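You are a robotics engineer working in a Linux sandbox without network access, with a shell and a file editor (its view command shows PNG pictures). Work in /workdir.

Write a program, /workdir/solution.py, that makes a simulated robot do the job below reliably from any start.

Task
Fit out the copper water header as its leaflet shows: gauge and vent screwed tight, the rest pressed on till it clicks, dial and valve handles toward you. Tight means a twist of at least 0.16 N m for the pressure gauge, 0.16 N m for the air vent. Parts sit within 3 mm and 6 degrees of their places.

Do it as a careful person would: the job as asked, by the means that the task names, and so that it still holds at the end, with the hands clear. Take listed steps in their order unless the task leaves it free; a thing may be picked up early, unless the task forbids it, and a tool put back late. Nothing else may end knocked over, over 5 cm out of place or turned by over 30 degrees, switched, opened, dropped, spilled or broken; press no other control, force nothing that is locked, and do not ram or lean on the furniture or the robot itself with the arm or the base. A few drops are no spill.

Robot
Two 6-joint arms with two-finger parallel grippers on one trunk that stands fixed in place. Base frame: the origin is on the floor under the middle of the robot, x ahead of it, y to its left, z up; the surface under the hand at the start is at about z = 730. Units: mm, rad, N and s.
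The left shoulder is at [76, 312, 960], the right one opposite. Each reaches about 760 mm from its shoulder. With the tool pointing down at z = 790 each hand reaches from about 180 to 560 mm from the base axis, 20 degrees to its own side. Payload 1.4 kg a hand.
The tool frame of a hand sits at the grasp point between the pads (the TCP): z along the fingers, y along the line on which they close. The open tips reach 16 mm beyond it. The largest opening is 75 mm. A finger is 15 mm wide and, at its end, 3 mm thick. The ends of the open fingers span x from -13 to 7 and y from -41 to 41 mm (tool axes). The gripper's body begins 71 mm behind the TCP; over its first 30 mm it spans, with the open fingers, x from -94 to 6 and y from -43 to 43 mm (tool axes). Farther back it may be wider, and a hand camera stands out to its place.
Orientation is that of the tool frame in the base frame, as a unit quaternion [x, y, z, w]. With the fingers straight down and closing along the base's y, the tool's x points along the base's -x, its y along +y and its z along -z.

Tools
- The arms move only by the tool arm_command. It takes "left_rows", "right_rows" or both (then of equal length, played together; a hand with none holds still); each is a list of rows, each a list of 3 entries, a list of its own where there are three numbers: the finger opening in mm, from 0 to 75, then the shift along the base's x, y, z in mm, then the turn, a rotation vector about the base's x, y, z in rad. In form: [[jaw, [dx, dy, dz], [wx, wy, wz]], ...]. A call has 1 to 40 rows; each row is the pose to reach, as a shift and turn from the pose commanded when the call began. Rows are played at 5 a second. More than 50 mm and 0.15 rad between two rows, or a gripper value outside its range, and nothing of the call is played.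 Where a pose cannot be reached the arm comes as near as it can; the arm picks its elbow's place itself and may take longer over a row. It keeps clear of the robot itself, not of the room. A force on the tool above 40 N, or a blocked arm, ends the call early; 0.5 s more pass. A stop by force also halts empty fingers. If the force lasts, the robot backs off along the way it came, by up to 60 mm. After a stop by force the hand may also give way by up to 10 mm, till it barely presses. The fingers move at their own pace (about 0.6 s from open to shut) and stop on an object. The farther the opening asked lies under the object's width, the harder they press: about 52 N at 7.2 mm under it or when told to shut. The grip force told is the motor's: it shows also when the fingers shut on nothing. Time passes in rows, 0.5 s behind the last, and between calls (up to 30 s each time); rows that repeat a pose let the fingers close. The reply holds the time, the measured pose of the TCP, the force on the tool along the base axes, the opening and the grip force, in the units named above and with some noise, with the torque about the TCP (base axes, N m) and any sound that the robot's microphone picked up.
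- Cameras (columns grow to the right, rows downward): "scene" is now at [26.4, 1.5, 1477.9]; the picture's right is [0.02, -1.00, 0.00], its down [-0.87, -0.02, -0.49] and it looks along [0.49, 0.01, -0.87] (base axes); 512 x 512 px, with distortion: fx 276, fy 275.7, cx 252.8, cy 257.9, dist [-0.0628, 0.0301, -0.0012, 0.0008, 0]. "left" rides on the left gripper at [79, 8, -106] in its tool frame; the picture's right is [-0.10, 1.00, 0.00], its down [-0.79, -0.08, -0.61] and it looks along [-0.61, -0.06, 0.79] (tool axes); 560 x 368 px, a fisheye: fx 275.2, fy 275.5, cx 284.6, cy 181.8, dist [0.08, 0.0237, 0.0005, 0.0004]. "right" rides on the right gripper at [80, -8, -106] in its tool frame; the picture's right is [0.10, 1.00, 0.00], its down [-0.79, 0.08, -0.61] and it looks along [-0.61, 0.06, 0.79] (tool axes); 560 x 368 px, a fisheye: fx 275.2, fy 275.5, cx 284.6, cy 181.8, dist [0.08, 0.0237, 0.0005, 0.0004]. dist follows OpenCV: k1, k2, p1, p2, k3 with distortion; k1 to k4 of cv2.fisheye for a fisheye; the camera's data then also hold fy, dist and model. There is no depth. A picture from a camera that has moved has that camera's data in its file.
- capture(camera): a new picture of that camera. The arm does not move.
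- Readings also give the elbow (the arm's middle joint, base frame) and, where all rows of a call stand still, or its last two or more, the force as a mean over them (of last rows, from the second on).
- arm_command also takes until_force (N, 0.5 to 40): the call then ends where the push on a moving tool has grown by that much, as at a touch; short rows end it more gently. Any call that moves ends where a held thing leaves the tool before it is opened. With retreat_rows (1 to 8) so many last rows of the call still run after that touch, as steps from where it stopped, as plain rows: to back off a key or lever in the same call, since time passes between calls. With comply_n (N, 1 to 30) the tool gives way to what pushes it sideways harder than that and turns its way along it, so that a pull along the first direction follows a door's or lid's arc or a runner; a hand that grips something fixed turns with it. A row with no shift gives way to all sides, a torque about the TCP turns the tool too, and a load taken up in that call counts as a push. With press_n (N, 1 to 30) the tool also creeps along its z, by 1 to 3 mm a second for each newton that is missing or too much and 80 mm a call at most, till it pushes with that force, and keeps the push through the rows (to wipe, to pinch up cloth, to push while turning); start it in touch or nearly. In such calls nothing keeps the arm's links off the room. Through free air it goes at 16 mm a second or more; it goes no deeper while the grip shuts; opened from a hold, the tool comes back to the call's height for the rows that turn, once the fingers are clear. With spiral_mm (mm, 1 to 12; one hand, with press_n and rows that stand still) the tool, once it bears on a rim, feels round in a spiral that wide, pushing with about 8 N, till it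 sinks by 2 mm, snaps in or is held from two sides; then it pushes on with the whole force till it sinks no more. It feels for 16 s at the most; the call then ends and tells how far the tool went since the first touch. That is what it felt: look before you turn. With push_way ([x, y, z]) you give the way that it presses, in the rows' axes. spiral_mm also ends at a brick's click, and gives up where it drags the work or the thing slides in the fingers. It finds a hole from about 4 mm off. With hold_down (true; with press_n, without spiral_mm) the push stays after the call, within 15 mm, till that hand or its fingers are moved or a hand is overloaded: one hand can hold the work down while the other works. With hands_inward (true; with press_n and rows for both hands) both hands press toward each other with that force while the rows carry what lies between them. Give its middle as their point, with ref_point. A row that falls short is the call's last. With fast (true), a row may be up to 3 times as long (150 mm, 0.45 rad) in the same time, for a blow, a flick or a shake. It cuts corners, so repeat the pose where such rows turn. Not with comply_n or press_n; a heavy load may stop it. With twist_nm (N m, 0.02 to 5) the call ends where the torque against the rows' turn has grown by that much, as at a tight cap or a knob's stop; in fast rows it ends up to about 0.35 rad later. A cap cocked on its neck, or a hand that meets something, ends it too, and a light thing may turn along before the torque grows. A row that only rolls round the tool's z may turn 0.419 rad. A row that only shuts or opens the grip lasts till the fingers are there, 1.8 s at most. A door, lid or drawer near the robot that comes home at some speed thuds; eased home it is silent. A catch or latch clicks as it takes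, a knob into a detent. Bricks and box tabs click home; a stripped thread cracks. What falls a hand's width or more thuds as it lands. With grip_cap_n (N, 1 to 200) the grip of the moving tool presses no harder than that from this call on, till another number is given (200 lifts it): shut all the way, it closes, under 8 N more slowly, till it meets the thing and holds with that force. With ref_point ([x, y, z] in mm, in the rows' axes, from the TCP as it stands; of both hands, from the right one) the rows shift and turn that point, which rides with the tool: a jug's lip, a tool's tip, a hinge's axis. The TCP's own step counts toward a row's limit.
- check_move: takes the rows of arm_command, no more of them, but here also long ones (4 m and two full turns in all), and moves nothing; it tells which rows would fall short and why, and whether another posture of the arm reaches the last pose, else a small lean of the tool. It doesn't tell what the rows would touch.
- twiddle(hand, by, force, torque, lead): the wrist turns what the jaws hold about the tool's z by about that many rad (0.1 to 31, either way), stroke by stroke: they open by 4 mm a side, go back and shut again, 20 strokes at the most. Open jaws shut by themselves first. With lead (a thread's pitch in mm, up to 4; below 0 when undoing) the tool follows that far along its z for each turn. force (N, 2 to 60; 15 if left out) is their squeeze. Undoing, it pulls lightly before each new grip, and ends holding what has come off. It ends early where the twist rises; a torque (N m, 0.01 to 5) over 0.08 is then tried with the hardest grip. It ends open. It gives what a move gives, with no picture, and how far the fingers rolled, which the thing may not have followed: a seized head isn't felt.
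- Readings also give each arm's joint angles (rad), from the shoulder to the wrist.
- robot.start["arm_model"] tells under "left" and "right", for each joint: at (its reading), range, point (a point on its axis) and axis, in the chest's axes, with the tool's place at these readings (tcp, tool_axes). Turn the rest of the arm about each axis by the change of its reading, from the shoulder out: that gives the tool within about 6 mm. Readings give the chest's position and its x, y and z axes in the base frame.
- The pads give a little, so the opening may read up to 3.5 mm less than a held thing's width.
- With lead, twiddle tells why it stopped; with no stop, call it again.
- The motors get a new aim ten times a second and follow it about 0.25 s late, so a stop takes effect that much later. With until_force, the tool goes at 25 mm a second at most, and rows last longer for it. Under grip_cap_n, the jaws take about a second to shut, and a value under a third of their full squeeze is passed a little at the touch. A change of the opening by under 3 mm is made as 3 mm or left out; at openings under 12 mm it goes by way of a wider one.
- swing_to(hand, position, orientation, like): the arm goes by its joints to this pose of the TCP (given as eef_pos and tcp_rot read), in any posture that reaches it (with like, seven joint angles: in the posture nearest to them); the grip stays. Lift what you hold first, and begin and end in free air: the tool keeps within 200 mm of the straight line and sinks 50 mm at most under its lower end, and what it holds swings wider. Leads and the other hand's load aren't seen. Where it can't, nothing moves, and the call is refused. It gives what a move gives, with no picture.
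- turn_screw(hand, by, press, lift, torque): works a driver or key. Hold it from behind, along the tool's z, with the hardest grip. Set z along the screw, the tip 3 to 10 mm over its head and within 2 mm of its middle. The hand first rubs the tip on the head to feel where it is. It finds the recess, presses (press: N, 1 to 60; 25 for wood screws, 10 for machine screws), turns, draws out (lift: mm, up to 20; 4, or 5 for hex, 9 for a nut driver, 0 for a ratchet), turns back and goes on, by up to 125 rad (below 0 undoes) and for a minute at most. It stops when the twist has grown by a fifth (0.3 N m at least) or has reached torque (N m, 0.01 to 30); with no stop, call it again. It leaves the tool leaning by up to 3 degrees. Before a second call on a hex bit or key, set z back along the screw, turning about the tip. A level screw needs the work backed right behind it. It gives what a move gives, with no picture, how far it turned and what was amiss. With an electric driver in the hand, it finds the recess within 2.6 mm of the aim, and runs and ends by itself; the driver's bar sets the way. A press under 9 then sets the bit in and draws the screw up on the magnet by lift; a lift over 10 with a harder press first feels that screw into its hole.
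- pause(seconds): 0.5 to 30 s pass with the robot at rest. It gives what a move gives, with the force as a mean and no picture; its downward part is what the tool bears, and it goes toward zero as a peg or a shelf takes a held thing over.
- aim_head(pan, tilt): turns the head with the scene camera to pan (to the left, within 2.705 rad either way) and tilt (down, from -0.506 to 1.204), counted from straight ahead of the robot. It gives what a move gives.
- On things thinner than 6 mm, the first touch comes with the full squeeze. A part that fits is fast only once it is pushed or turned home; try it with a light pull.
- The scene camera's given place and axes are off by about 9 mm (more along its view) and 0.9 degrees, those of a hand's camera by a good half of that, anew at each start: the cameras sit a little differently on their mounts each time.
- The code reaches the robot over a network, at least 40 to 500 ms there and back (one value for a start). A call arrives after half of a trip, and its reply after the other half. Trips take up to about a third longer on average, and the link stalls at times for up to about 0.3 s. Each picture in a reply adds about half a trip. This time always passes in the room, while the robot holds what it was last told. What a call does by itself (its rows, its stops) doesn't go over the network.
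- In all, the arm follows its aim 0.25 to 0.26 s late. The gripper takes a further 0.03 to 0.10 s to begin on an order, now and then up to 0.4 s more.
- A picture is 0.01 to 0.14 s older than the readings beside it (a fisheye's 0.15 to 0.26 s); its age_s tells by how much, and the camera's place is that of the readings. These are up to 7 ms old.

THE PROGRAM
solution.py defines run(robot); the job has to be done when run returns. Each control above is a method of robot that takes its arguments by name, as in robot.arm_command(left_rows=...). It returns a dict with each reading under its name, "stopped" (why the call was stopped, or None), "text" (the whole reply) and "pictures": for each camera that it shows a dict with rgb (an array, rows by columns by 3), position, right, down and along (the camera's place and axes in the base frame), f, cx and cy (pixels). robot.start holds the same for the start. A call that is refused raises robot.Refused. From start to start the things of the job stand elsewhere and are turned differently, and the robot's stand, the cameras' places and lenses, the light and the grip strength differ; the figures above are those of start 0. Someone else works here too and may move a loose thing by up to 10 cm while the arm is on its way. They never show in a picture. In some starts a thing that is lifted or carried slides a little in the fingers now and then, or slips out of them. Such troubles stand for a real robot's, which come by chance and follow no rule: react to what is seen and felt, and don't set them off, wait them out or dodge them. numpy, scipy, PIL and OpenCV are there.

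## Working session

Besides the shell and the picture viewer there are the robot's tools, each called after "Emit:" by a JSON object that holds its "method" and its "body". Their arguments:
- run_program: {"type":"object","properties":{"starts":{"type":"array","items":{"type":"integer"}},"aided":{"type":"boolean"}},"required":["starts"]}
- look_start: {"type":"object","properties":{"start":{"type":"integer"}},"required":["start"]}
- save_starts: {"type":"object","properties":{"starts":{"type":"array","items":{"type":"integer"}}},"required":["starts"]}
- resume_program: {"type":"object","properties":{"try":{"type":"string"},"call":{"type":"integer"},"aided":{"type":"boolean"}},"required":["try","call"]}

Start 0 reads:
time_s: 0.0
left_eef_pos: [243.1, 482.5, 980.1]
left_tcp_rot: [-0.001, 1.0, 0.005, 0.0]
left_force: [-0.7, -0.1, -0.5]
left_moment: [-0.02, -0.02, 0.0]
left_grip_width: 75.0
left_grasp_force: 0.1
left_joint angles: [-0.674, 0.066, 0.0, 1.756, 1.312, 1.578, -0.672]
left_elbow: [89.0, 322.9, 1222.8]
right_eef_pos: [318.9, -98.3, 981.5]
right_tcp_rot: [-0.001, 1.0, 0.003, 0.0]
right_force: [0.6, 0.0, 0.6]
right_moment: [-0.02, 0.0, 0.0]
right_grip_width: 75.0
right_grasp_force: 0.0
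right_joint angles: [0.585, 0.353, 0.0, 1.401, 1.382, 1.566, 0.583]
right_elbow: [153.1, -239.0, 1208.0]
chest position: [-0.0, -0.1, 960.1]
chest axes: [[1.0, 0.0, 0.0], [0.0, 1.0, 0.0], [0.0, 0.0, 1.0]]
head pan, tilt: [0.021, 1.054]
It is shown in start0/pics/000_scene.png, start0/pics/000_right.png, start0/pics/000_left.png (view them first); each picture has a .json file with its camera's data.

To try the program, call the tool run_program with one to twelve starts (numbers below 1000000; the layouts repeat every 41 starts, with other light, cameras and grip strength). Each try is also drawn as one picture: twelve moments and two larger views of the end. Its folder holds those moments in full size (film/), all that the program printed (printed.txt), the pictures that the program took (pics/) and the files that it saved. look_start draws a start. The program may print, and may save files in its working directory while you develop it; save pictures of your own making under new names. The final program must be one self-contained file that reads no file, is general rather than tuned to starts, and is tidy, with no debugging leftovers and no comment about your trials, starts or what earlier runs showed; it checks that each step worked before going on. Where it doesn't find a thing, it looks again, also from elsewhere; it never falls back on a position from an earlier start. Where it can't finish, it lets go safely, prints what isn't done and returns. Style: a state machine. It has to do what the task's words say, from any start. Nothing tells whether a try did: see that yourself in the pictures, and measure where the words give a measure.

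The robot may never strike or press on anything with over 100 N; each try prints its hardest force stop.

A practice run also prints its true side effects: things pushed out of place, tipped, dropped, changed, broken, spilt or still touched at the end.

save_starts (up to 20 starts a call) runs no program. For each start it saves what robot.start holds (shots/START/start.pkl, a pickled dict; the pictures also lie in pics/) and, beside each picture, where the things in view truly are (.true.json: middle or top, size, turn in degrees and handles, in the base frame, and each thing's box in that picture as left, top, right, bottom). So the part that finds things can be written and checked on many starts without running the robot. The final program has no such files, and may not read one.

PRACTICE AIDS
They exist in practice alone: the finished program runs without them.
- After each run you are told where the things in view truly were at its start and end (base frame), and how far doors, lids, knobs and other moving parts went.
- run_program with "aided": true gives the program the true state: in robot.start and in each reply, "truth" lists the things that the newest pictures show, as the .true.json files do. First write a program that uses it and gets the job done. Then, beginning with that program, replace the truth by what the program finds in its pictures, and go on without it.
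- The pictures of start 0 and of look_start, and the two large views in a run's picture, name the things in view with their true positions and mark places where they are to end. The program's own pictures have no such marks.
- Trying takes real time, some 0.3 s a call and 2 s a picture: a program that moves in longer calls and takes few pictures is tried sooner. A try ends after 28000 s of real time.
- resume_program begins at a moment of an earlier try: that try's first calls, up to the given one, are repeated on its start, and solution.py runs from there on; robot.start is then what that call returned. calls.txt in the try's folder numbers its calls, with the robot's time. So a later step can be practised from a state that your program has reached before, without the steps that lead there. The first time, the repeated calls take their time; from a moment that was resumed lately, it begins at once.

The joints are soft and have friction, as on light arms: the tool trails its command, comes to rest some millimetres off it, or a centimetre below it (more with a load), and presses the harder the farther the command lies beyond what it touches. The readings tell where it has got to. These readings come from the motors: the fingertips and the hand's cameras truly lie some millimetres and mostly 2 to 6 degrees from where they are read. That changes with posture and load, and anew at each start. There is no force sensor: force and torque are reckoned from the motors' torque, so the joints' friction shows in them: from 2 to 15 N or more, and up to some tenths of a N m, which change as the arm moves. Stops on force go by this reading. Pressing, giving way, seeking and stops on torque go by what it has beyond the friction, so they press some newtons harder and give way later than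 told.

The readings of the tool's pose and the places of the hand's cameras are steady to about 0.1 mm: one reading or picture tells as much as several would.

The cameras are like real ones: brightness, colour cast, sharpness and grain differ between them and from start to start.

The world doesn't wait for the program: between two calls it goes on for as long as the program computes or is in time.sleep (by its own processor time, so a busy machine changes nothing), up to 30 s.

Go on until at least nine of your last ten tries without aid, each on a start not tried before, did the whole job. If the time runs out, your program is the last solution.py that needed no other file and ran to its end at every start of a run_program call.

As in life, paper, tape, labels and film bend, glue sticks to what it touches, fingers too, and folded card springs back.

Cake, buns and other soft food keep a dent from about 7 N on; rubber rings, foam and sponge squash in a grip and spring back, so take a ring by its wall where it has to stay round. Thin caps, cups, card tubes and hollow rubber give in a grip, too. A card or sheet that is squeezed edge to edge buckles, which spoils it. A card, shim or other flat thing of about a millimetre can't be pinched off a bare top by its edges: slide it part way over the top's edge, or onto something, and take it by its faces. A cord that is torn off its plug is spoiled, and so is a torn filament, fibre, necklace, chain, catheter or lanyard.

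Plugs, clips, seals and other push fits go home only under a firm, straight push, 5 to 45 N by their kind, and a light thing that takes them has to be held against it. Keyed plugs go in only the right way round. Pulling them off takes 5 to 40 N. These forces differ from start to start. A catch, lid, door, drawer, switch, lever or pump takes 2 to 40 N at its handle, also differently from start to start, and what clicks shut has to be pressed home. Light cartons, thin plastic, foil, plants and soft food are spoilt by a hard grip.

```bash
cd /workdir; ls -laR . | head -50; cat start0/pics/*.json; nproc; free -g; python3 -V; pip list 2>/dev/null
```

```text
.:
total 16
drwxr-xr-x  4 agent agent 4096 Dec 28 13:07 .
drwxr-xr-x 22 root  root  4096 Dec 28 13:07 ..
drwxr-xr-x  2 agent agent 4096 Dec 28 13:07 pics
drwxr-xr-x  3 agent agent 4096 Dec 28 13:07 start0

./pics:
total 8
drwxr-xr-x 2 agent agent 4096 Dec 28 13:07 .
drwxr-xr-x 4 agent agent 4096 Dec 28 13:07 ..

./start0:
total 12
drwxr-xr-x 3 agent agent 4096 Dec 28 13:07 .
drwxr-xr-x 4 agent agent 4096 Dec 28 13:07 ..
drwxr-xr-x 2 agent agent 4096 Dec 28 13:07 pics

./start0/pics:
total 972
drwxr-xr-x 2 agent agent   4096 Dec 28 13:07 .
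drwxr-xr-x 3 agent agent   4096 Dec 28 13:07 ..
-rw-r--r-- 1 agent agent    267 Jan  1  1970 000_left.json
-rw-r--r-- 1 agent agent 330645 Jan  1  1970 000_left.png
-rw-r--r-- 1 agent agent    268 Jan  1  1970 000_right.json
-rw-r--r-- 1 agent agent 289902 Jan  1  1970 000_right.png
-rw-r--r-- 1 agent agent    271 Jan  1  1970 000_scene.json
-rw-r--r-- 1 agent agent 349834 Jan  1  1970 000_scene.png
{"position": [164.8, 487.6, 1086.6], "right": [0.0954, 0.9954, 0.0107], "down": [0.7875, -0.082, 0.6109], "along": [0.609, -0.0499, -0.7917], "f": 275.2, "cx": 284.6, "cy": 181.8, "fy": 275.5, "dist": [0.08, 0.0237, 0.0005, 0.0004], "model": "fisheye", "age_s": 0.19}{"position": [239.6, -106.6, 1087.2], "right": [-0.0995, 0.995, 0.0076], "down": [0.7874, 0.0741, 0.612], "along": [0.6083, 0.0669, -0.7909], "f": 275.2, "cx": 284.6, "cy": 181.8, "fy": 275.5, "dist": [0.08, 0.0237, 0.0005, 0.0004], "model": "fisheye", "age_s": 0.228}{"position": [26.4, 1.5, 1477.9], "right": [0.0216, -0.9998, 0.0], "down": [-0.8697, -0.0188, -0.4932], "along": [0.4931, 0.0106, -0.8699], "f": 276.0, "cx": 252.8, "cy": 257.9, "fy": 275.7, "dist": [-0.0628, 0.0301, -0.0012, 0.0008, 0], "model": "radial", "age_s": 0.03}2
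               total        used        free      shared  buff/cache   available
Mem:               3           0           3           0           0           3
Swap:              0           0           0
Python 3.13.15
```

View /workdir/start0/pics/000_scene.png

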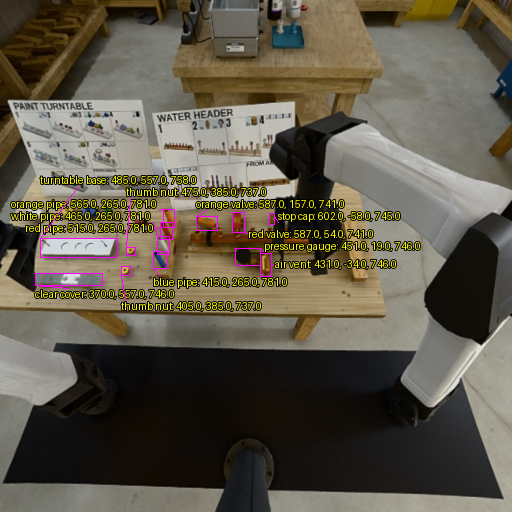

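View /workdir/start0/pics/000_right.png

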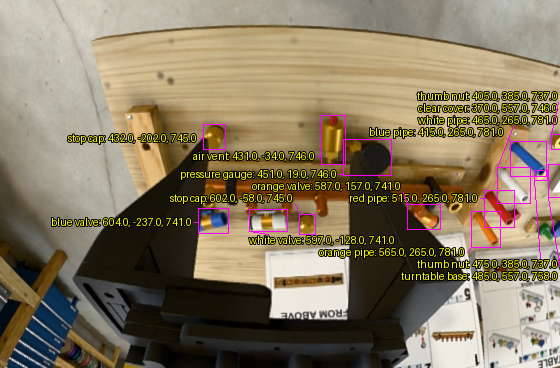

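View /workdir/start0/pics/000_left.png

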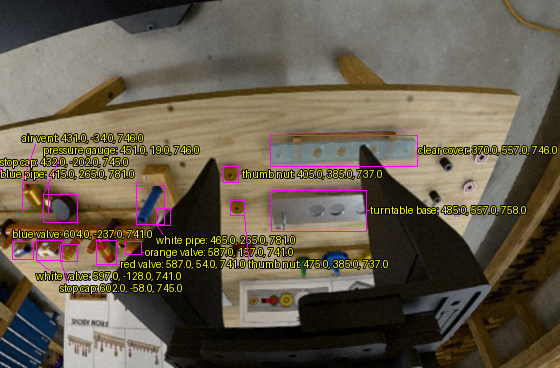

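Emit:
{"method": "save_starts", "body": {"starts": [0,1,2,3,4,5,6,7,8,9,10,11,12,13,14,15,16,17,18,19]}}

```text
shots/0: start.pkl, pics/000_scene.true.json, pics/000_right.true.json, pics/000_left.true.json
shots/1: start.pkl, pics/000_scene.true.json, pics/000_right.true.json, pics/000_left.true.json
shots/2: start.pkl, pics/000_scene.true.json, pics/000_right.true.json, pics/000_left.true.json
shots/3: start.pkl, pics/000_scene.true.json, pics/000_right.true.json, pics/000_left.true.json
shots/4: start.pkl, pics/000_scene.true.json, pics/000_right.true.json, pics/000_left.true.json
shots/5: start.pkl, pics/000_scene.true.json, pics/000_right.true.json, pics/000_left.true.json
shots/6: start.pkl, pics/000_scene.true.json, pics/000_right.true.json, pics/000_left.true.json
shots/7: start.pkl, pics/000_scene.true.json, pics/000_right.true.json, pics/000_left.true.json
shots/8: start.pkl, pics/000_scene.true.json, pics/000_right.true.json, pics/000_left.true.json
shots/9: start.pkl, pics/000_scene.true.json, pics/000_right.true.json, pics/000_left.true.json
shots/10: start.pkl, pics/000_scene.true.json, pics/000_right.true.json, pics/000_left.true.json
shots/11: start.pkl, pics/000_scene.true.json, pics/000_right.true.json, pics/000_left.true.json
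shots/12: start.pkl, pics/000_scene.true.json, pics/000_right.true.json, pics/000_left.true.json
shots/13: start.pkl, pics/000_scene.true.json, pics/000_right.true.json, pics/000_left.true.json
shots/14: start.pkl, pics/000_scene.true.json, pics/000_right.true.json, pics/000_left.true.json
shots/15: start.pkl, pics/000_scene.true.json, pics/000_right.true.json, pics/000_left.true.json
shots/16: start.pkl, pics/000_scene.true.json, pics/000_right.true.json, pics/000_left.true.json
shots/17: start.pkl, pics/000_scene.true.json, pics/000_right.true.json, pics/000_left.true.json
shots/18: start.pkl, pics/000_scene.true.json, pics/000_right.true.json, pics/000_left.true.json
shots/19: start.pkl, pics/000_scene.true.json, pics/000_right.true.json, pics/000_left.true.json
```

Emit:
{"method": "look_start", "body": {"start": 1}}

```text
time_s: 0.0
left_eef_pos: [277.1, 443.8, 981.1]
left_tcp_rot: [-0.002, 1.0, 0.005, 0.001]
left_force: [0.1, -0.1, -0.2]
left_moment: [0.01, 0.0, -0.02]
left_grip_width: 74.9
left_grasp_force: 0.0
left_joint angles: [-0.499, 0.094, 0.0, 1.723, 1.319, 1.58, -0.496]
left_elbow: [99.1, 321.1, 1223.0]
right_eef_pos: [331.1, -214.7, 981.2]
right_tcp_rot: [-0.002, 1.0, 0.003, 0.001]
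right_force: [0.0, 0.4, 0.5]
right_moment: [0.04, 0.0, -0.01]
right_grip_width: 74.9
right_grasp_force: 0.1
right_joint angles: [0.264, 0.206, 0.0, 1.593, 1.34, 1.567, 0.26]
right_elbow: [130.9, -281.0, 1218.2]
chest position: [0.0, -0.1, 960.0]
chest axes: [[1.0, 0.0, 0.0], [0.0, 1.0, 0.0], [0.0, 0.0, 1.0]]
head pan, tilt: [-0.084, 1.038]
pictures: runs/002_start1/pics/000_scene.png, runs/002_start1/pics/000_right.png, runs/002_start1/pics/000_left.png
```

```bash
cd /workdir; ls shots/0 shots/0/pics; cat shots/0/pics/000_scene.true.json; echo; python3 -c "
import pickle
d=pickle.load(open('shots/0/start.pkl','rb'))
for k,v in d.items():
    if k=='pictures':
        for c,p in v.items(): print(c,{a:(b if a!='rgb' else b.shape) for a,b in p.items()})
    else: print(k,':',v)
"; python3 -c "import cv2,scipy,numpy,PIL;print(cv2.__version__,scipy.__version__,numpy.__version__,PIL.__version__)"; python3 -c "import matplotlib; print(matplotlib.__version__)"; which gcc cc g++
```

```text
shots/0:
pics
start.pkl

shots/0/pics:
000_left.json
000_left.png
000_left.true.json
000_right.json
000_right.png
000_right.true.json
000_scene.json
000_scene.png
000_scene.true.json
{"time_s": 0.0, "things": [{"name": "red valve", "centre": [587.0, 54.0, 741.0], "size": [26.0, 36.0, 64.0], "yaw": -91.0, "tilt": 90, "foot_top_z": [723.0, 760.0], "box": [232, 212, 244, 232]}, {"name": "red pipe", "centre": [515.0, 265.0, 781.0], "size": [16.0, 16.0, 90.0], "yaw": 90.0, "tilt": 0, "foot_top_z": [736.0, 826.0], "box": [160, 222, 172, 239]}, {"name": "blue valve", "centre": [604.0, -237.0, 741.0], "size": [26.0, 36.0, 64.0], "yaw": -159.0, "tilt": 90, "foot_top_z": [723.0, 760.0]}, {"name": "blue pipe", "centre": [415.0, 265.0, 781.0], "size": [16.0, 16.0, 90.0], "yaw": 90.0, "tilt": 0, "foot_top_z":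 [736.0, 826.0], "box": [153, 251, 167, 268]}, {"name": "white valve", "centre": [597.0, -128.0, 741.0], "size": [26.0, 36.0, 64.0], "yaw": -172.0, "tilt": 90, "foot_top_z": [723.0, 760.0]}, {"name": "white pipe", "centre": [465.0, 265.0, 781.0], "size": [16.0, 16.0, 90.0], "yaw": 90.0, "tilt": 0, "foot_top_z": [736.0, 826.0], "box": [157, 236, 169, 254]}, {"name": "orange valve", "centre": [587.0, 157.0, 741.0], "size": [26.0, 36.0, 64.0], "yaw": -24.0, "tilt": 90, "foot_top_z": [723.0, 760.0], "box": [196, 216, 217, 230]}, {"name": "orange pipe", "centre": [565.0, 265.0, 781.0], "size": [16.0, 16.0, 90.0], "yaw": 90.0, "tilt": 0, "foot_top_z": [736.0, 826.0], "box": [163, 209, 174, 227]}, {"name": "stop cap", "centre": [602.0, -58.0, 745.0], "size": [26.0, 26.0, 30.0], "yaw": -147.0, "tilt": 0, "foot_top_z": [730.0, 760.0], "box": [269, 213, 274, 224]}, {"name": "stop cap", "centre": [432.0, -202.0, 745.0], "size": [26.0, 26.0, 30.0], "yaw": -142.0, "tilt": 0, "foot_top_z": [730.0, 760.0]}, {"name": "pressure gauge", "centre": [451.0, 19.0, 746.0], "size": [48.0, 22.0, 75.0], "yaw": 155.0, "tilt": 83, "foot_top_z": [724.0, 768.0], "box": [235, 248, 260, 265]}, {"name": "air vent", "centre": [431.0, -34.0, 746.0], "size": [32.0, 32.0, 72.0], "yaw": 1.0, "tilt": 90, "foot_top_z": [730.0, 762.0], "box": [260, 253, 271, 276]}, {"name": "clear cover", "centre": [370.0, 557.0, 746.0], "size": [213.0, 32.0, 8.0], "yaw": -90.0, "tilt": 0, "foot_top_z": [742.0, 750.0], "box": [35, 273, 102, 285]}, {"name": "thumb nut", "centre": [405.0, 385.0, 737.0], "size": [24.0, 24.0, 14.0], "yaw": 90.0, "tilt": 0, "foot_top_z": [730.0, 744.0], "box": [121, 266, 130, 275]}, {"name": "thumb nut", "centre": [475.0, 385.0, 737.0], "size": [24.0, 24.0, 14.0], "yaw": 90.0, "tilt": 0, "foot_top_z":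 [730.0, 744.0], "box": [126, 247, 135, 255]}, {"name": "turntable base", "centre": [485.0, 557.0, 758.0], "size": [225.0, 60.0, 55.0], "yaw": -90.0, "tilt": 0, "foot_top_z": [730.0, 785.0], "box": [40, 238, 117, 257]}]}
stopped : None
text : time_s: 0.0
left_eef_pos: [243.1, 482.5, 980.1]
left_tcp_rot: [-0.001, 1.0, 0.005, 0.0]
left_force: [-0.7, -0.1, -0.5]
left_moment: [-0.02, -0.02, 0.0]
left_grip_width: 75.0
left_grasp_force: 0.1
left_joint angles: [-0.674, 0.066, 0.0, 1.756, 1.312, 1.578, -0.672]
left_elbow: [89.0, 322.9, 1222.8]
right_eef_pos: [318.9, -98.3, 981.5]
right_tcp_rot: [-0.001, 1.0, 0.003, 0.0]
right_force: [0.6, 0.0, 0.6]
right_moment: [-0.02, 0.0, 0.0]
right_grip_width: 75.0
right_grasp_force: 0.0
right_joint angles: [0.585, 0.353, 0.0, 1.401, 1.382, 1.566, 0.583]
right_elbow: [153.1, -239.0, 1208.0]
chest position: [-0.0, -0.1, 960.1]
chest axes: [[1.0, 0.0, 0.0], [0.0, 1.0, 0.0], [0.0, 0.0, 1.0]]
head pan, tilt: [0.021, 1.054]
time_s : 0.0
left_eef_pos : [243.1, 482.5, 980.1]
left_tcp_rot : [-0.001, 1.0, 0.005, 0.0]
left_force : [-0.7, -0.1, -0.5]
left_moment : [-0.02, -0.02, 0.0]
left_grip_width : 75.0
left_grasp_force : 0.1
left_joint angles : [-0.674, 0.066, 0.0, 1.756, 1.312, 1.578, -0.672]
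left_elbow : [89.0, 322.9, 1222.8]
right_eef_pos : [318.9, -98.3, 981.5]
right_tcp_rot : [-0.001, 1.0, 0.003, 0.0]
right_force : [0.6, 0.0, 0.6]
right_moment : [-0.02, 0.0, 0.0]
right_grip_width : 75.0
right_grasp_force : 0.0
right_joint angles : [0.585, 0.353, 0.0, 1.401, 1.382, 1.566, 0.583]
right_elbow : [153.1, -239.0, 1208.0]
chest position : [-0.0, -0.1, 960.1]
chest axes : [[1.0, 0.0, 0.0], [0.0, 1.0, 0.0], [0.0, 0.0, 1.0]]
head pan, tilt : [0.021, 1.054]
scene {'position': array([  26.4,    1.5, 1477.9]), 'right': array([ 0.0216, -0.9998,  0.    ]), 'down': array([-0.8697, -0.0188, -0.4932]), 'along': array([ 0.4931,  0.0106, -0.8699]), 'f': 276.0, 'cx': 252.8, 'cy': 257.9, 'fy': 275.7, 'dist': array([-0.0628,  0.0301, -0.0012,  0.0008,  0.    ]), 'model': 'radial', 'age_s': 0.03, 'rgb': (512, 512, 3)}
right {'position': array([ 239.6, -106.6, 1087.2]), 'right': array([-0.0995,  0.995 ,  0.0076]), 'down': array([0.7874, 0.0741, 0.612 ]), 'along': array([ 0.6083,  0.0669, -0.7909]), 'f': 275.2, 'cx': 284.6, 'cy': 181.8, 'fy': 275.5, 'dist': array([0.08  , 0.0237, 0.0005, 0.0004]), 'model': 'fisheye', 'age_s': 0.228, 'rgb': (368, 560, 3)}
left {'position': array([ 164.8,  487.6, 1086.6]), 'right': array([0.0954, 0.9954, 0.0107]), 'down': array([ 0.7875, -0.082 ,  0.6109]), 'along': array([ 0.609 , -0.0499, -0.7917]), 'f': 275.2, 'cx': 284.6, 'cy': 181.8, 'fy': 275.5, 'dist': array([0.08  , 0.0237, 0.0005, 0.0004]), 'model': 'fisheye', 'age_s': 0.19, 'rgb': (368, 560, 3)}
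arm_model : {'left': {'at': [-0.673, 0.06685, 0.0, 1.7558, 1.31231, 1.57813, -0.67125], 'range': [[-2.58309, 3.01942], [-1.53589, 2.05949], [0.0, 0.0], [0.03491, 3.05433], [-1.53589, 1.53589], [0.03491, 3.10669], [-2.05949, 2.05949]], 'point': [[60.0, 300.0, -40.9], [75.7, 312.4, 0.0], [75.7, 312.4, 0.0], [89.5, 323.4, 263.4], [286.7, 480.7, 260.4], [317.9, 505.6, 186.7], [287.1, 481.3, 151.1]], 'axis': [[0.0, 0.0, -1.0], [-0.6233, 0.782, 0.0], [0.0, 0.0, 0.0], [-0.6233, 0.782, 0.0], [-0.6233, 0.782, 0.0], [0.782, 0.6233, 0.0065], [-0.0006, -0.0098, 1.0]], 'slides': [False, False, False, False, False, False, False], 'tcp': [243.1, 482.5, 20.1], 'tool_axes': [[-1.0, -0.0018, -0.0006], [-0.0018, 1.0, 0.0098], [0.0006, 0.0098, -1.0]]}, 'right': {'at': [0.58451, 0.35325, 0.0, 1.40237, 1.3823, 1.56521, 0.58259], 'range': [[-2.58309, 3.01942], [-1.53589, 2.05949], [0.0, 0.0], [0.03491, 3.05433], [-1.53589, 1.53589], [0.03491, 3.10669], [-2.05949, 2.05949]], 'point': [[60.0, -300.0, -40.9], [76.7, -288.9, 0.0], [76.7, -288.9, 0.0], [152.9, -238.5, 247.7], [362.9, -99.6, 261.6], [396.1, -77.7, 187.8], [363.1, -99.2, 152.3]], 'axis': [[0.0, 0.0, 1.0], [-0.5517, 0.834, 0.0], [0.0, 0.0, 0.0], [-0.5517, 0.834, 0.0], [-0.5517, 0.834, 0.0], [-0.834, -0.5517, -0.0037], [-0.0001, 0.0067, -1.0]], 'slides': [False, False, False, False, False, False, False], 'tcp': [319.1, -98.4, 21.3], 'tool_axes': [[-1.0, -0.0019, 0.0], [-0.0019, 1.0, 0.0067], [-0.0001, 0.0067, -1.0]]}}
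4.12.0 1.16.1 2.3.5 12.3.0Traceback (most recent call last):
  File "<string>", line 1, in <module>
    import matplotlib; print(matplotlib.__version__)
    ^^^^^^^^^^^^^^^^^
ModuleNotFoundError: No module named 'matplotlib'
which: no gcc in (/usr/local/sbin:/usr/local/bin:/usr/sbin:/usr/bin:/sbin:/bin)
which: no cc in (/usr/local/sbin:/usr/local/bin:/usr/sbin:/usr/bin:/sbin:/bin)
which: no g++ in (/usr/local/sbin:/usr/local/bin:/usr/sbin:/usr/bin:/sbin:/bin)
```

View /workdir/runs/002_start1/pics/000_scene.png

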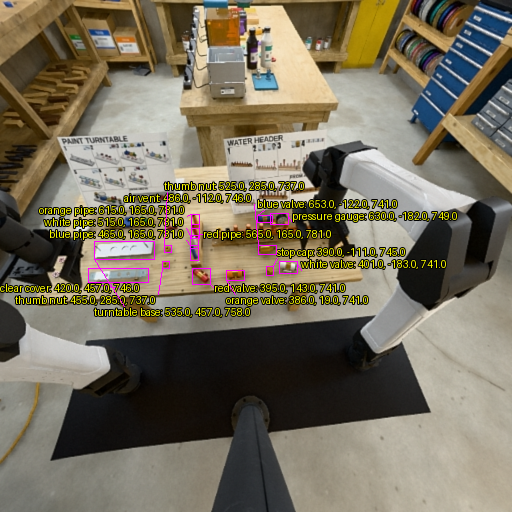

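```bash
cd /workdir; mkdir -p v; cat > up.py <<'E'
import sys
from PIL import Image
# up.py src out scale [l t r b] [rot]
a=sys.argv
im=Image.open(a[1]).convert('RGB')
if len(a)>7: im=im.crop(tuple(int(x) for x in a[4:8]))
s=float(a[3])
im=im.resize((int(im.width*s),int(im.height*s)),Image.LANCZOS)
if 'rot' in a: im=im.rotate(180)
im.save(a[2])
E
python3 up.py shots/0/pics/000_scene.png v/a.png 4 0 80 400 320; python3 up.py shots/0/pics/000_right.png v/b.png 2.5 rot
python3 - <<'E'
import json,pickle
for s in range(20):
    d=pickle.load(open(f'shots/{s}/start.pkl','rb'))
    print('==',s,d['left_eef_pos'],d['right_eef_pos'],d['head pan, tilt'],[ (c,p['rgb'].shape,p['f'],p['position'].tolist()) for c,p in d['pictures'].items()][0], d['pictures']['left']['f'],d['pictures']['left']['rgb'].shape)
    T={}
    for c in ['scene','left','right']:
        for t in json.load(open(f'shots/{s}/pics/000_{c}.true.json'))['things']:
            T[(t['name'],tuple(t['centre']))]=t
    if s<6:
      for k,t in sorted(T.items()): print('  ',t['name'],t['centre'],t['size'],t['yaw'],t['tilt'],t['foot_top_z'],{a:b for a,b in t.items() if a not in('name','centre','size','yaw','tilt','foot_top_z','box')})
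    else: print(sorted(k[0] for k in T))
E
```

```text
== 0 [243.1, 482.5, 980.1] [318.9, -98.3, 981.5] [0.021, 1.054] ('scene', (512, 512, 3), 276.0, [26.4, 1.5, 1477.9]) 275.2 (368, 560, 3)
   air vent [431.0, -34.0, 746.0] [32.0, 32.0, 72.0] 1.0 90 [730.0, 762.0] {}
   blue pipe [415.0, 265.0, 781.0] [16.0, 16.0, 90.0] 90.0 0 [736.0, 826.0] {}
   blue valve [604.0, -237.0, 741.0] [26.0, 36.0, 64.0] -159.0 90 [723.0, 760.0] {}
   clear cover [370.0, 557.0, 746.0] [213.0, 32.0, 8.0] -90.0 0 [742.0, 750.0] {}
   orange pipe [565.0, 265.0, 781.0] [16.0, 16.0, 90.0] 90.0 0 [736.0, 826.0] {}
   orange valve [587.0, 157.0, 741.0] [26.0, 36.0, 64.0] -24.0 90 [723.0, 760.0] {}
   pressure gauge [451.0, 19.0, 746.0] [48.0, 22.0, 75.0] 155.0 83 [724.0, 768.0] {}
   red pipe [515.0, 265.0, 781.0] [16.0, 16.0, 90.0] 90.0 0 [736.0, 826.0] {}
   red valve [587.0, 54.0, 741.0] [26.0, 36.0, 64.0] -91.0 90 [723.0, 760.0] {}
   stop cap [432.0, -202.0, 745.0] [26.0, 26.0, 30.0] -142.0 0 [730.0, 760.0] {}
   stop cap [602.0, -58.0, 745.0] [26.0, 26.0, 30.0] -147.0 0 [730.0, 760.0] {}
   thumb nut [405.0, 385.0, 737.0] [24.0, 24.0, 14.0] 90.0 0 [730.0, 744.0] {}
   thumb nut [475.0, 385.0, 737.0] [24.0, 24.0, 14.0] 90.0 0 [730.0, 744.0] {}
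   turntable base [485.0, 557.0, 758.0] [225.0, 60.0, 55.0] -90.0 0 [730.0, 785.0] {}
   white pipe [465.0, 265.0, 781.0] [16.0, 16.0, 90.0] 90.0 0 [736.0, 826.0] {}
   white valve [597.0, -128.0, 741.0] [26.0, 36.0, 64.0] -172.0 90 [723.0, 760.0] {}
== 1 [277.1, 443.8, 981.1] [331.1, -214.7, 981.2] [-0.084, 1.038] ('scene', (512, 512, 3), 218.6, [27.5, -6.1, 1479.1]) 275.2 (368, 560, 3)
   air vent [486.0, -112.0, 746.0] [32.0, 32.0, 72.0] -88.0 90 [730.0, 762.0] {}
   blue pipe [465.0, 165.0, 781.0] [16.0, 16.0, 90.0] 90.0 0 [736.0, 826.0] {}
   blue valve [653.0, -122.0, 741.0] [26.0, 36.0, 64.0] 4.0 90 [723.0, 760.0] {}
   clear cover [420.0, 457.0, 746.0] [213.0, 32.0, 8.0] -90.0 0 [742.0, 750.0] {}
   orange pipe [615.0, 165.0, 781.0] [16.0, 16.0, 90.0] 90.0 0 [736.0, 826.0] {}
   orange valve [386.0, 19.0, 741.0] [26.0, 36.0, 64.0] -179.0 90 [723.0, 760.0] {}
   pressure gauge [630.0, -182.0, 749.0] [48.0, 22.0, 75.0] -86.0 69 [713.0, 785.0] {}
   red pipe [565.0, 165.0, 781.0] [16.0, 16.0, 90.0] 90.0 0 [736.0, 826.0] {}
   red valve [395.0, 143.0, 741.0] [26.0, 36.0, 64.0] -44.0 90 [723.0, 760.0] {}
   stop cap [390.0, -111.0, 745.0] [26.0, 26.0, 30.0] -4.0 0 [730.0, 760.0] {}
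   stop cap [517.0, -443.0, 745.0] [26.0, 26.0, 30.0] 35.0 0 [730.0, 760.0] {}
   thumb nut [455.0, 285.0, 737.0] [24.0, 24.0, 14.0] 90.0 0 [730.0, 744.0] {}
   thumb nut [525.0, 285.0, 737.0] [24.0, 24.0, 14.0] 90.0 0 [730.0, 744.0] {}
   turntable base [535.0, 457.0, 758.0] [225.0, 60.0, 55.0] -90.0 0 [730.0, 785.0] {}
   white pipe [515.0, 165.0, 781.0] [16.0, 16.0, 90.0] 90.0 0 [736.0, 826.0] {}
   white valve [401.0, -183.0, 741.0] [26.0, 36.0, 64.0] 163.0 90 [723.0, 760.0] {}
== 2 [272.4, -17.0, 981.4] [323.3, -311.7, 981.3] [-0.26, 1.169] ('scene', (512, 512, 3), 264.0, [15.0, -16.2, 1470.2]) 275.2 (368, 560, 3)
   air vent [458.0, -301.0, 746.0] [32.0, 32.0, 72.0] -145.0 90 [724.0, 767.0] {}
   blue pipe [265.0, 165.0, 781.0] [16.0, 16.0, 90.0] 90.0 0 [736.0, 826.0] {}
   blue valve [201.0, 108.0, 741.0] [26.0, 36.0, 64.0] -133.0 90 [723.0, 760.0] {}
   leaflet [652.0, -32.0, 863.0] [420.0, 193.0, 265.0] -80.0 0 [730.0, 995.0] {}
   orange pipe [415.0, 165.0, 781.0] [16.0, 16.0, 90.0] 90.0 0 [736.0, 826.0] {}
   orange valve [417.0, -146.0, 743.0] [26.0, 36.0, 64.0] 165.0 90 [728.0, 757.0] {}
   pressure gauge [312.0, -284.0, 749.0] [48.0, 22.0, 75.0] -11.0 94 [728.0, 770.0] {}
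   red crank [435.0, 277.0, 745.0] [45.0, 20.0, 30.0] -90.0 0 [730.0, 760.0] {}
   red pipe [365.0, 165.0, 781.0] [16.0, 16.0, 90.0] 90.0 0 [736.0, 826.0] {}
   red valve [456.0, -240.0, 741.0] [26.0, 36.0, 64.0] -32.0 90 [723.0, 760.0] {}
   stop cap [316.0, -364.0, 745.0] [26.0, 26.0, 30.0] 3.0 0 [730.0, 760.0] {}
   stop cap [478.0, 151.0, 745.0] [26.0, 26.0, 30.0] 162.0 0 [730.0, 760.0] {}
   thumb nut [255.0, 285.0, 737.0] [24.0, 24.0, 14.0] 90.0 0 [730.0, 744.0] {}
   thumb nut [325.0, 285.0, 737.0] [24.0, 24.0, 14.0] 90.0 0 [730.0, 744.0] {}
   white pipe [315.0, 165.0, 781.0] [16.0, 16.0, 90.0] 90.0 0 [736.0, 826.0] {}
   white valve [342.0, -452.0, 741.0] [26.0, 36.0, 64.0] -92.0 90 [723.0, 760.0] {}
== 3 [269.0, 51.8, 981.0] [230.3, -492.3, 1005.0] [-0.021, 1.084] ('scene', (512, 512, 3), 227.6, [24.2, -1.5, 1475.9]) 275.2 (368, 560, 3)
   air vent [421.0, -314.0, 746.0] [32.0, 32.0, 72.0] -84.0 90 [727.0, 765.0] {}
   blue pipe [365.0, 215.0, 781.0] [16.0, 16.0, 90.0] 90.0 0 [736.0, 826.0] {}
   blue valve [325.0, -21.0, 741.0] [26.0, 36.0, 64.0] -159.0 90 [723.0, 760.0] {}
   orange pipe [515.0, 215.0, 781.0] [16.0, 16.0, 90.0] 90.0 0 [736.0, 826.0] {}
   orange valve [339.0, -118.0, 741.0] [26.0, 36.0, 64.0] 1.0 90 [723.0, 760.0] {}
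   pressure gauge [596.0, -287.0, 741.0] [48.0, 22.0, 75.0] -113.0 90 [730.0, 752.0] {}
   red crank [535.0, 327.0, 745.0] [45.0, 20.0, 30.0] -90.0 0 [730.0, 760.0] {}
   red pipe [465.0, 215.0, 781.0] [16.0, 16.0, 90.0] 90.0 0 [736.0, 826.0] {}
   red valve [533.0, -308.0, 741.0] [26.0, 36.0, 64.0] -49.0 90 [723.0, 760.0] {}
   stop cap [396.0, -161.0, 745.0] [26.0, 26.0, 30.0] 52.0 0 [730.0, 760.0] {}
   stop cap [543.0, -105.0, 745.0] [26.0, 26.0, 30.0] -99.0 0 [730.0, 760.0] {}
   thumb nut [355.0, 335.0, 737.0] [24.0, 24.0, 14.0] 90.0 0 [730.0, 744.0] {}
   thumb nut [425.0, 335.0, 737.0] [24.0, 24.0, 14.0] 90.0 0 [730.0, 744.0] {}
   white pipe [415.0, 215.0, 781.0] [16.0, 16.0, 90.0] 90.0 0 [736.0, 826.0] {}
   white valve [579.0, -339.0, 741.0] [26.0, 36.0, 64.0] 16.0 90 [723.0, 760.0] {}
== 4 [309.5, 244.8, 1001.3] [269.8, -41.5, 981.3] [0.075, 1.009] ('scene', (512, 512, 3), 198.5, [29.8, 5.6, 1481.4]) 275.2 (368, 560, 3)
   air vent [473.0, -65.0, 746.0] [32.0, 32.0, 72.0] 57.0 90 [725.0, 768.0] {}
   blue pipe [465.0, 315.0, 781.0] [16.0, 16.0, 90.0] 90.0 0 [736.0, 826.0] {}
   blue valve [453.0, 223.0, 741.0] [26.0, 36.0, 64.0] -179.0 90 [723.0, 760.0] {}
   orange pipe [615.0, 315.0, 781.0] [16.0, 16.0, 90.0] 90.0 0 [736.0, 826.0] {}
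   orange valve [419.0, -12.0, 741.0] [26.0, 36.0, 64.0] 90.0 90 [723.0, 760.0] {}
   pressure gauge [453.0, -204.0, 741.0] [48.0, 22.0, 75.0] 77.0 90 [730.0, 752.0] {}
   red pipe [565.0, 315.0, 781.0] [16.0, 16.0, 90.0] 90.0 0 [736.0, 826.0] {}
   red valve [501.0, 136.0, 741.0] [26.0, 36.0, 64.0] -26.0 90 [723.0, 760.0] {}
   stop cap [421.0, 135.0, 745.0] [26.0, 26.0, 30.0] -43.0 0 [730.0, 760.0] {}
   stop cap [679.0, 100.0, 745.0] [26.0, 26.0, 30.0] 155.0 0 [730.0, 760.0] {}
   thumb nut [455.0, 435.0, 737.0] [24.0, 24.0, 14.0] 90.0 0 [730.0, 744.0] {}
   thumb nut [525.0, 435.0, 737.0] [24.0, 24.0, 14.0] 90.0 0 [730.0, 744.0] {}
   white pipe [515.0, 315.0, 781.0] [16.0, 16.0, 90.0] 90.0 0 [736.0, 826.0] {}
   white valve [378.0, -216.0, 741.0] [26.0, 36.0, 64.0] 153.0 90 [723.0, 760.0] {}
== 5 [248.4, 478.3, 1020.3] [312.9, -119.4, 981.3] [0.091, 1.169] ('scene', (512, 512, 3), 262.7, [16.9, 5.7, 1470.2]) 275.2 (368, 560, 3)
   air vent [501.0, -300.0, 746.0] [32.0, 32.0, 72.0] -16.0 90 [730.0, 762.0] {}
   blue pipe [365.0, 315.0, 781.0] [16.0, 16.0, 90.0] 90.0 0 [736.0, 826.0] {}
   blue valve [403.0, 92.0, 742.0] [26.0, 36.0, 64.0] 13.0 90 [725.0, 759.0] {}
   clear cover [320.0, 608.0, 746.0] [213.0, 32.0, 8.0] -90.0 0 [742.0, 750.0] {}
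   orange pipe [515.0, 315.0, 781.0] [16.0, 16.0, 90.0] 90.0 0 [736.0, 826.0] {}
   orange valve [402.0, 270.0, 743.0] [26.0, 36.0, 64.0] -102.0 90 [729.0, 757.0] {}
   pressure gauge [400.0, -202.0, 741.0] [48.0, 22.0, 75.0] -107.0 90 [730.0, 752.0] {}
   red pipe [465.0, 315.0, 781.0] [16.0, 16.0, 90.0] 90.0 0 [736.0, 826.0] {}
   red valve [539.0, -209.0, 741.0] [26.0, 36.0, 64.0] -147.0 90 [723.0, 760.0] {}
   stop cap [293.0, -257.0, 745.0] [26.0, 26.0, 30.0] -178.0 0 [730.0, 760.0] {}
   stop cap [562.0, 51.0, 745.0] [26.0, 26.0, 30.0] -86.0 0 [730.0, 760.0] {}
   thumb nut [355.0, 435.0, 737.0] [24.0, 24.0, 14.0] 90.0 0 [730.0, 744.0] {}
   thumb nut [425.0, 435.0, 737.0] [24.0, 24.0, 14.0] 90.0 0 [730.0, 744.0] {}
   turntable base [435.0, 608.0, 758.0] [225.0, 60.0, 55.0] -90.0 0 [730.0, 785.0] {}
   white pipe [415.0, 315.0, 781.0] [16.0, 16.0, 90.0] 90.0 0 [736.0, 826.0] {}
   white valve [596.0, -29.0, 741.0] [26.0, 36.0, 64.0] -9.0 90 [723.0, 760.0] {}
== 6 [284.6, 425.0, 980.2] [333.3, -211.6, 981.2] [-0.244, 1.007] ('scene', (512, 512, 3), 276.5, [27.8, -18.4, 1481.5]) 275.2 (368, 560, 3)
['air vent', 'blue pipe', 'blue valve', 'clear cover', 'orange pipe', 'orange valve', 'pressure gauge', 'red pipe', 'red valve', 'stop cap', 'stop cap', 'thumb nut', 'thumb nut', 'turntable base', 'white pipe', 'white valve']
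== 7 [291.2, 265.3, 1017.0] [279.2, 44.3, 980.4] [0.29, 1.072] ('scene', (512, 512, 3), 247.6, [22.1, 20.3, 1476.7]) 275.2 (368, 560, 3)
['air vent', 'blue pipe', 'blue valve', 'clear cover', 'orange pipe', 'orange valve', 'pressure gauge', 'red crank', 'red pipe', 'red valve', 'stop cap', 'stop cap', 'thumb nut', 'thumb nut', 'white pipe', 'white valve']
== 8 [290.2, 417.9, 979.5] [291.6, -163.1, 981.2] [-0.253, 1.171] ('scene', (512, 512, 3), 214.2, [15.0, -15.8, 1470.1]) 275.2 (368, 560, 3)
['air vent', 'blue pipe', 'blue valve', 'clear cover', 'orange pipe', 'orange valve', 'pressure gauge', 'red pipe', 'red valve', 'stop cap', 'stop cap', 'thumb nut', 'thumb nut', 'turntable base', 'white pipe', 'white valve']
== 9 [299.7, 147.2, 1024.8] [310.5, -122.2, 981.7] [-0.236, 1.073] ('scene', (512, 512, 3), 232.6, [23.0, -16.5, 1476.6]) 275.2 (368, 560, 3)
['air vent', 'blue pipe', 'blue valve', 'orange pipe', 'orange valve', 'pressure gauge', 'red crank', 'red pipe', 'red valve', 'stop cap', 'stop cap', 'thumb nut', 'thumb nut', 'white pipe', 'white valve']
== 10 [263.9, 73.1, 981.2] [296.1, -154.1, 1021.9] [-0.178, 1.114] ('scene', (512, 512, 3), 197.4, [20.8, -12.0, 1473.9]) 275.2 (368, 560, 3)
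['air vent', 'blue pipe', 'blue valve', 'orange pipe', 'orange valve', 'pressure gauge', 'red crank', 'red pipe', 'red valve', 'stop cap', 'stop cap', 'thumb nut', 'thumb nut', 'white pipe', 'white valve']
== 11 [314.3, 115.0, 981.1] [292.5, -161.4, 980.9] [-0.188, 1.103] ('scene', (512, 512, 3), 250.7, [21.5, -12.8, 1474.5]) 275.2 (368, 560, 3)
['air vent', 'blue pipe', 'blue valve', 'leaflet', 'orange pipe', 'orange valve', 'pressure gauge', 'red crank', 'red pipe', 'red valve', 'stop cap', 'stop cap', 'thumb nut', 'thumb nut', 'white pipe', 'white valve']
== 12 [287.1, 271.8, 1010.4] [272.2, -19.8, 981.5] [-0.216, 1.126] ('scene', (512, 512, 3), 226.0, [19.3, -14.3, 1473.1]) 275.2 (368, 560, 3)
['air vent', 'blue pipe', 'blue valve', 'clear cover', 'orange pipe', 'orange valve', 'pressure gauge', 'red crank', 'red pipe', 'red valve', 'stop cap', 'stop cap', 'thumb nut', 'thumb nut', 'white pipe', 'white valve']
== 13 [315.9, 108.9, 981.2] [280.4, -180.8, 1009.9] [-0.284, 1.1] ('scene', (512, 512, 3), 197.5, [20.2, -19.3, 1474.8]) 275.2 (368, 560, 3)
['air vent', 'blue pipe', 'blue valve', 'leaflet', 'orange pipe', 'orange valve', 'pressure gauge', 'red crank', 'red pipe', 'red valve', 'stop cap', 'stop cap', 'thumb nut', 'thumb nut', 'white pipe', 'white valve']
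== 14 [321.0, 231.5, 981.1] [270.9, -33.4, 981.2] [0.145, 1.101] ('scene', (512, 512, 3), 216.6, [22.1, 10.0, 1474.6]) 275.2 (368, 560, 3)
['air vent', 'blue pipe', 'blue valve', 'green gear', 'orange pipe', 'orange valve', 'pressure gauge', 'red crank', 'red pipe', 'red valve', 'stop cap', 'stop cap', 'thumb nut', 'thumb nut', 'white pipe', 'white valve']
== 15 [284.8, 421.8, 978.2] [332.9, -212.0, 981.1] [-0.068, 1.131] ('scene', (512, 512, 3), 207.3, [20.3, -4.6, 1472.7]) 275.2 (368, 560, 3)
['air vent', 'blue pipe', 'blue valve', 'clear cover', 'orange pipe', 'orange valve', 'pressure gauge', 'red pipe', 'red valve', 'stop cap', 'stop cap', 'thumb nut', 'thumb nut', 'turntable base', 'white pipe', 'white valve']
== 16 [338.7, 203.8, 981.2] [314.2, -111.9, 981.3] [0.241, 1.141] ('scene', (512, 512, 3), 218.5, [17.6, 15.6, 1472.0]) 275.2 (368, 560, 3)
['air vent', 'blue pipe', 'blue valve', 'leaflet', 'orange pipe', 'orange valve', 'pressure gauge', 'red crank', 'red pipe', 'red valve', 'stop cap', 'stop cap', 'thumb nut', 'thumb nut', 'white pipe', 'white valve']
== 17 [284.0, 425.7, 978.9] [293.3, -159.8, 981.1] [-0.155, 1.033] ('scene', (512, 512, 3), 266.0, [27.2, -11.4, 1479.4]) 275.2 (368, 560, 3)
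['air vent', 'blue pipe', 'blue valve', 'clear cover', 'orange pipe', 'orange valve', 'pressure gauge', 'red pipe', 'red valve', 'stop cap', 'stop cap', 'thumb nut', 'thumb nut', 'turntable base', 'white pipe', 'white valve']
== 18 [279.4, 431.3, 979.4] [290.9, -163.3, 981.4] [-0.253, 1.056] ('scene', (512, 512, 3), 265.4, [24.1, -18.1, 1477.8]) 275.2 (368, 560, 3)
['air vent', 'blue pipe', 'blue valve', 'clear cover', 'orange pipe', 'orange valve', 'pressure gauge', 'red pipe', 'red valve', 'stop cap', 'stop cap', 'thumb nut', 'thumb nut', 'turntable base', 'white pipe', 'white valve']
== 19 [269.3, 454.4, 1009.2] [294.9, -156.6, 1015.5] [-0.112, 1.105] ('scene', (512, 512, 3), 279.8, [22.1, -7.7, 1474.4]) 275.2 (368, 560, 3)
['air vent', 'blue pipe', 'blue valve', 'clear cover', 'orange pipe', 'orange valve', 'pressure gauge', 'red pipe', 'red valve', 'stop cap', 'stop cap', 'thumb nut', 'thumb nut', 'turntable base', 'white pipe', 'white valve']
```

View /workdir/v/a.png

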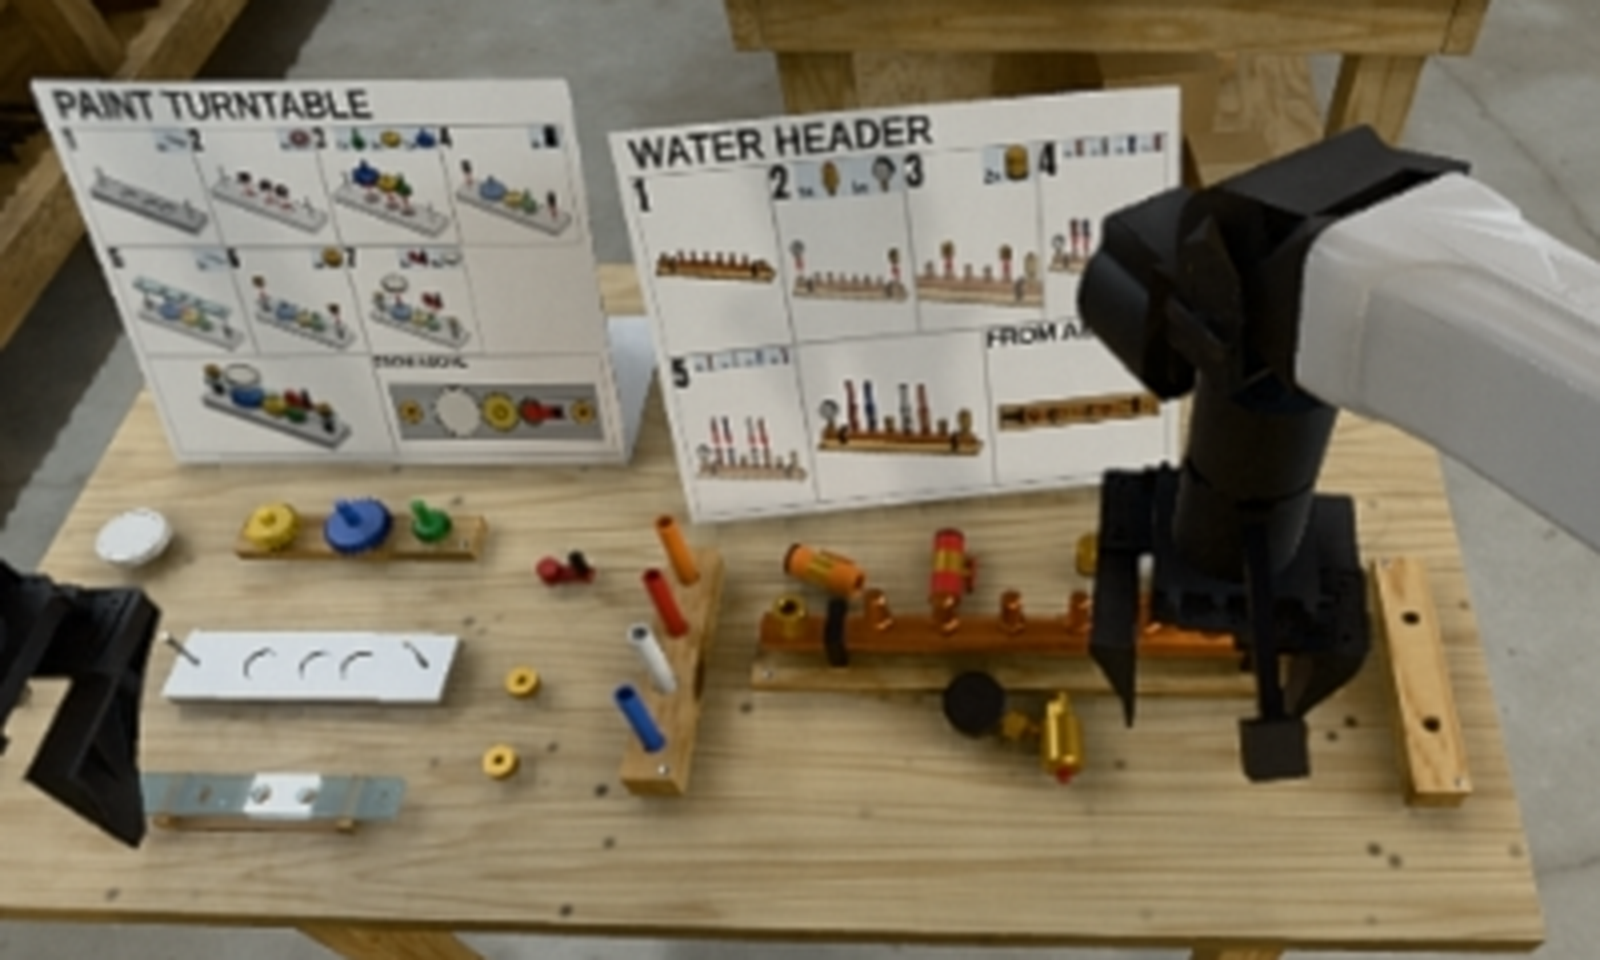

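View /workdir/v/b.png

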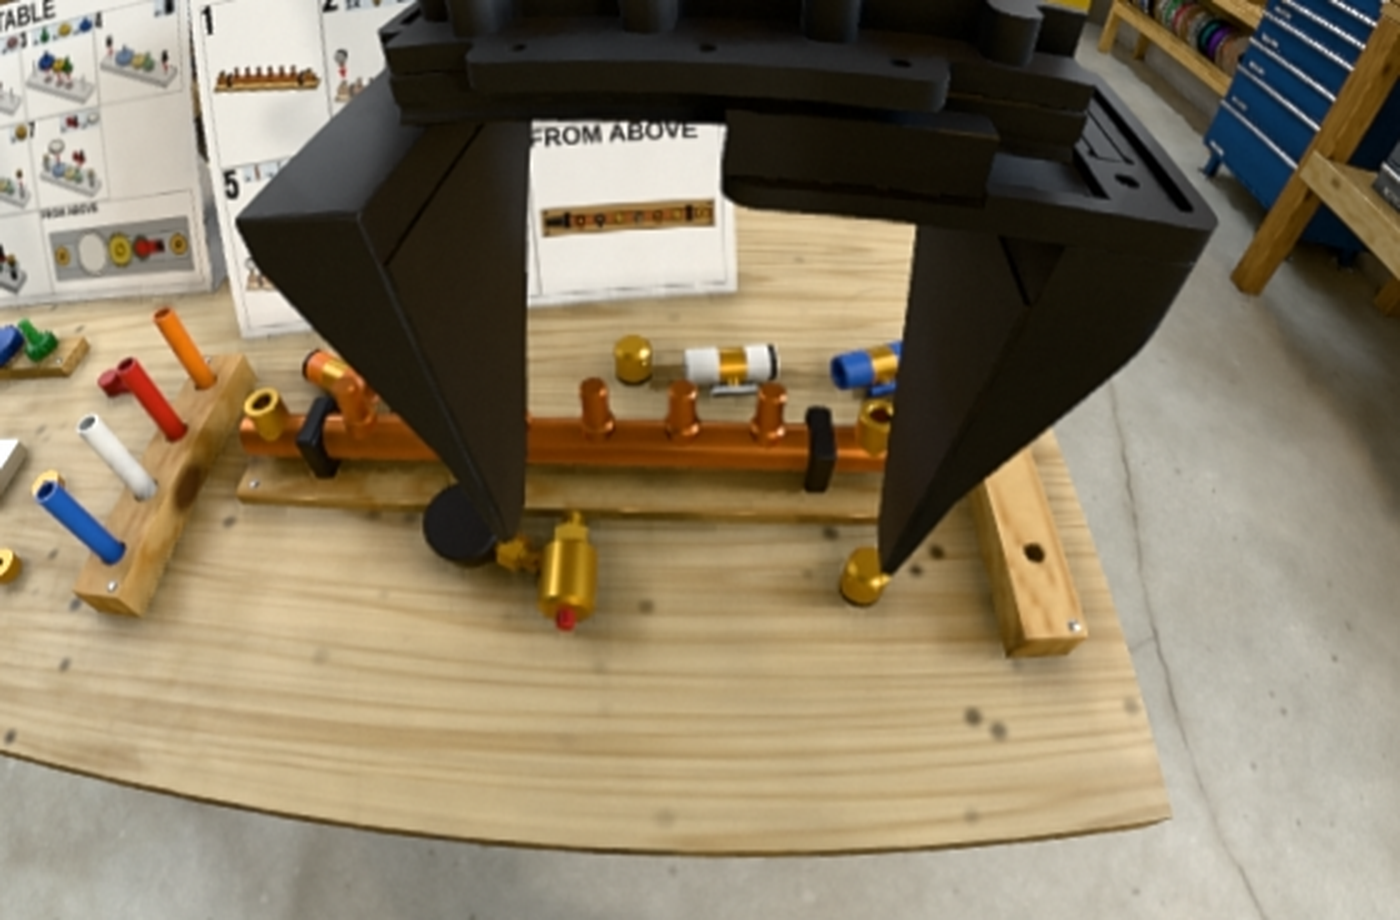

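Emit:
{"method": "save_starts", "body": {"starts": [20,21,22,23,24,25,26,27,28,29,30,31,32,33,34,35,36,37,38,39]}}

```text
shots/20: start.pkl, pics/000_scene.true.json, pics/000_right.true.json, pics/000_left.true.json
shots/21: start.pkl, pics/000_scene.true.json, pics/000_right.true.json, pics/000_left.true.json
shots/22: start.pkl, pics/000_scene.true.json, pics/000_right.true.json, pics/000_left.true.json
shots/23: start.pkl, pics/000_scene.true.json, pics/000_right.true.json, pics/000_left.true.json
shots/24: start.pkl, pics/000_scene.true.json, pics/000_right.true.json, pics/000_left.true.json
shots/25: start.pkl, pics/000_scene.true.json, pics/000_right.true.json, pics/000_left.true.json
shots/26: start.pkl, pics/000_scene.true.json, pics/000_right.true.json, pics/000_left.true.json
shots/27: start.pkl, pics/000_scene.true.json, pics/000_right.true.json, pics/000_left.true.json
shots/28: start.pkl, pics/000_scene.true.json, pics/000_right.true.json, pics/000_left.true.json
shots/29: start.pkl, pics/000_scene.true.json, pics/000_right.true.json, pics/000_left.true.json
shots/30: start.pkl, pics/000_scene.true.json, pics/000_right.true.json, pics/000_left.true.json
shots/31: start.pkl, pics/000_scene.true.json, pics/000_right.true.json, pics/000_left.true.json
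shots/32: start.pkl, pics/000_scene.true.json, pics/000_right.true.json, pics/000_left.true.json
shots/33: start.pkl, pics/000_scene.true.json, pics/000_right.true.json, pics/000_left.true.json
shots/34: start.pkl, pics/000_scene.true.json, pics/000_right.true.json, pics/000_left.true.json
shots/35: start.pkl, pics/000_scene.true.json, pics/000_right.true.json, pics/000_left.true.json
shots/36: start.pkl, pics/000_scene.true.json, pics/000_right.true.json, pics/000_left.true.json
shots/37: start.pkl, pics/000_scene.true.json, pics/000_right.true.json, pics/000_left.true.json
shots/38: start.pkl, pics/000_scene.true.json, pics/000_right.true.json, pics/000_left.true.json
shots/39: start.pkl, pics/000_scene.true.json, pics/000_right.true.json, pics/000_left.true.json
```

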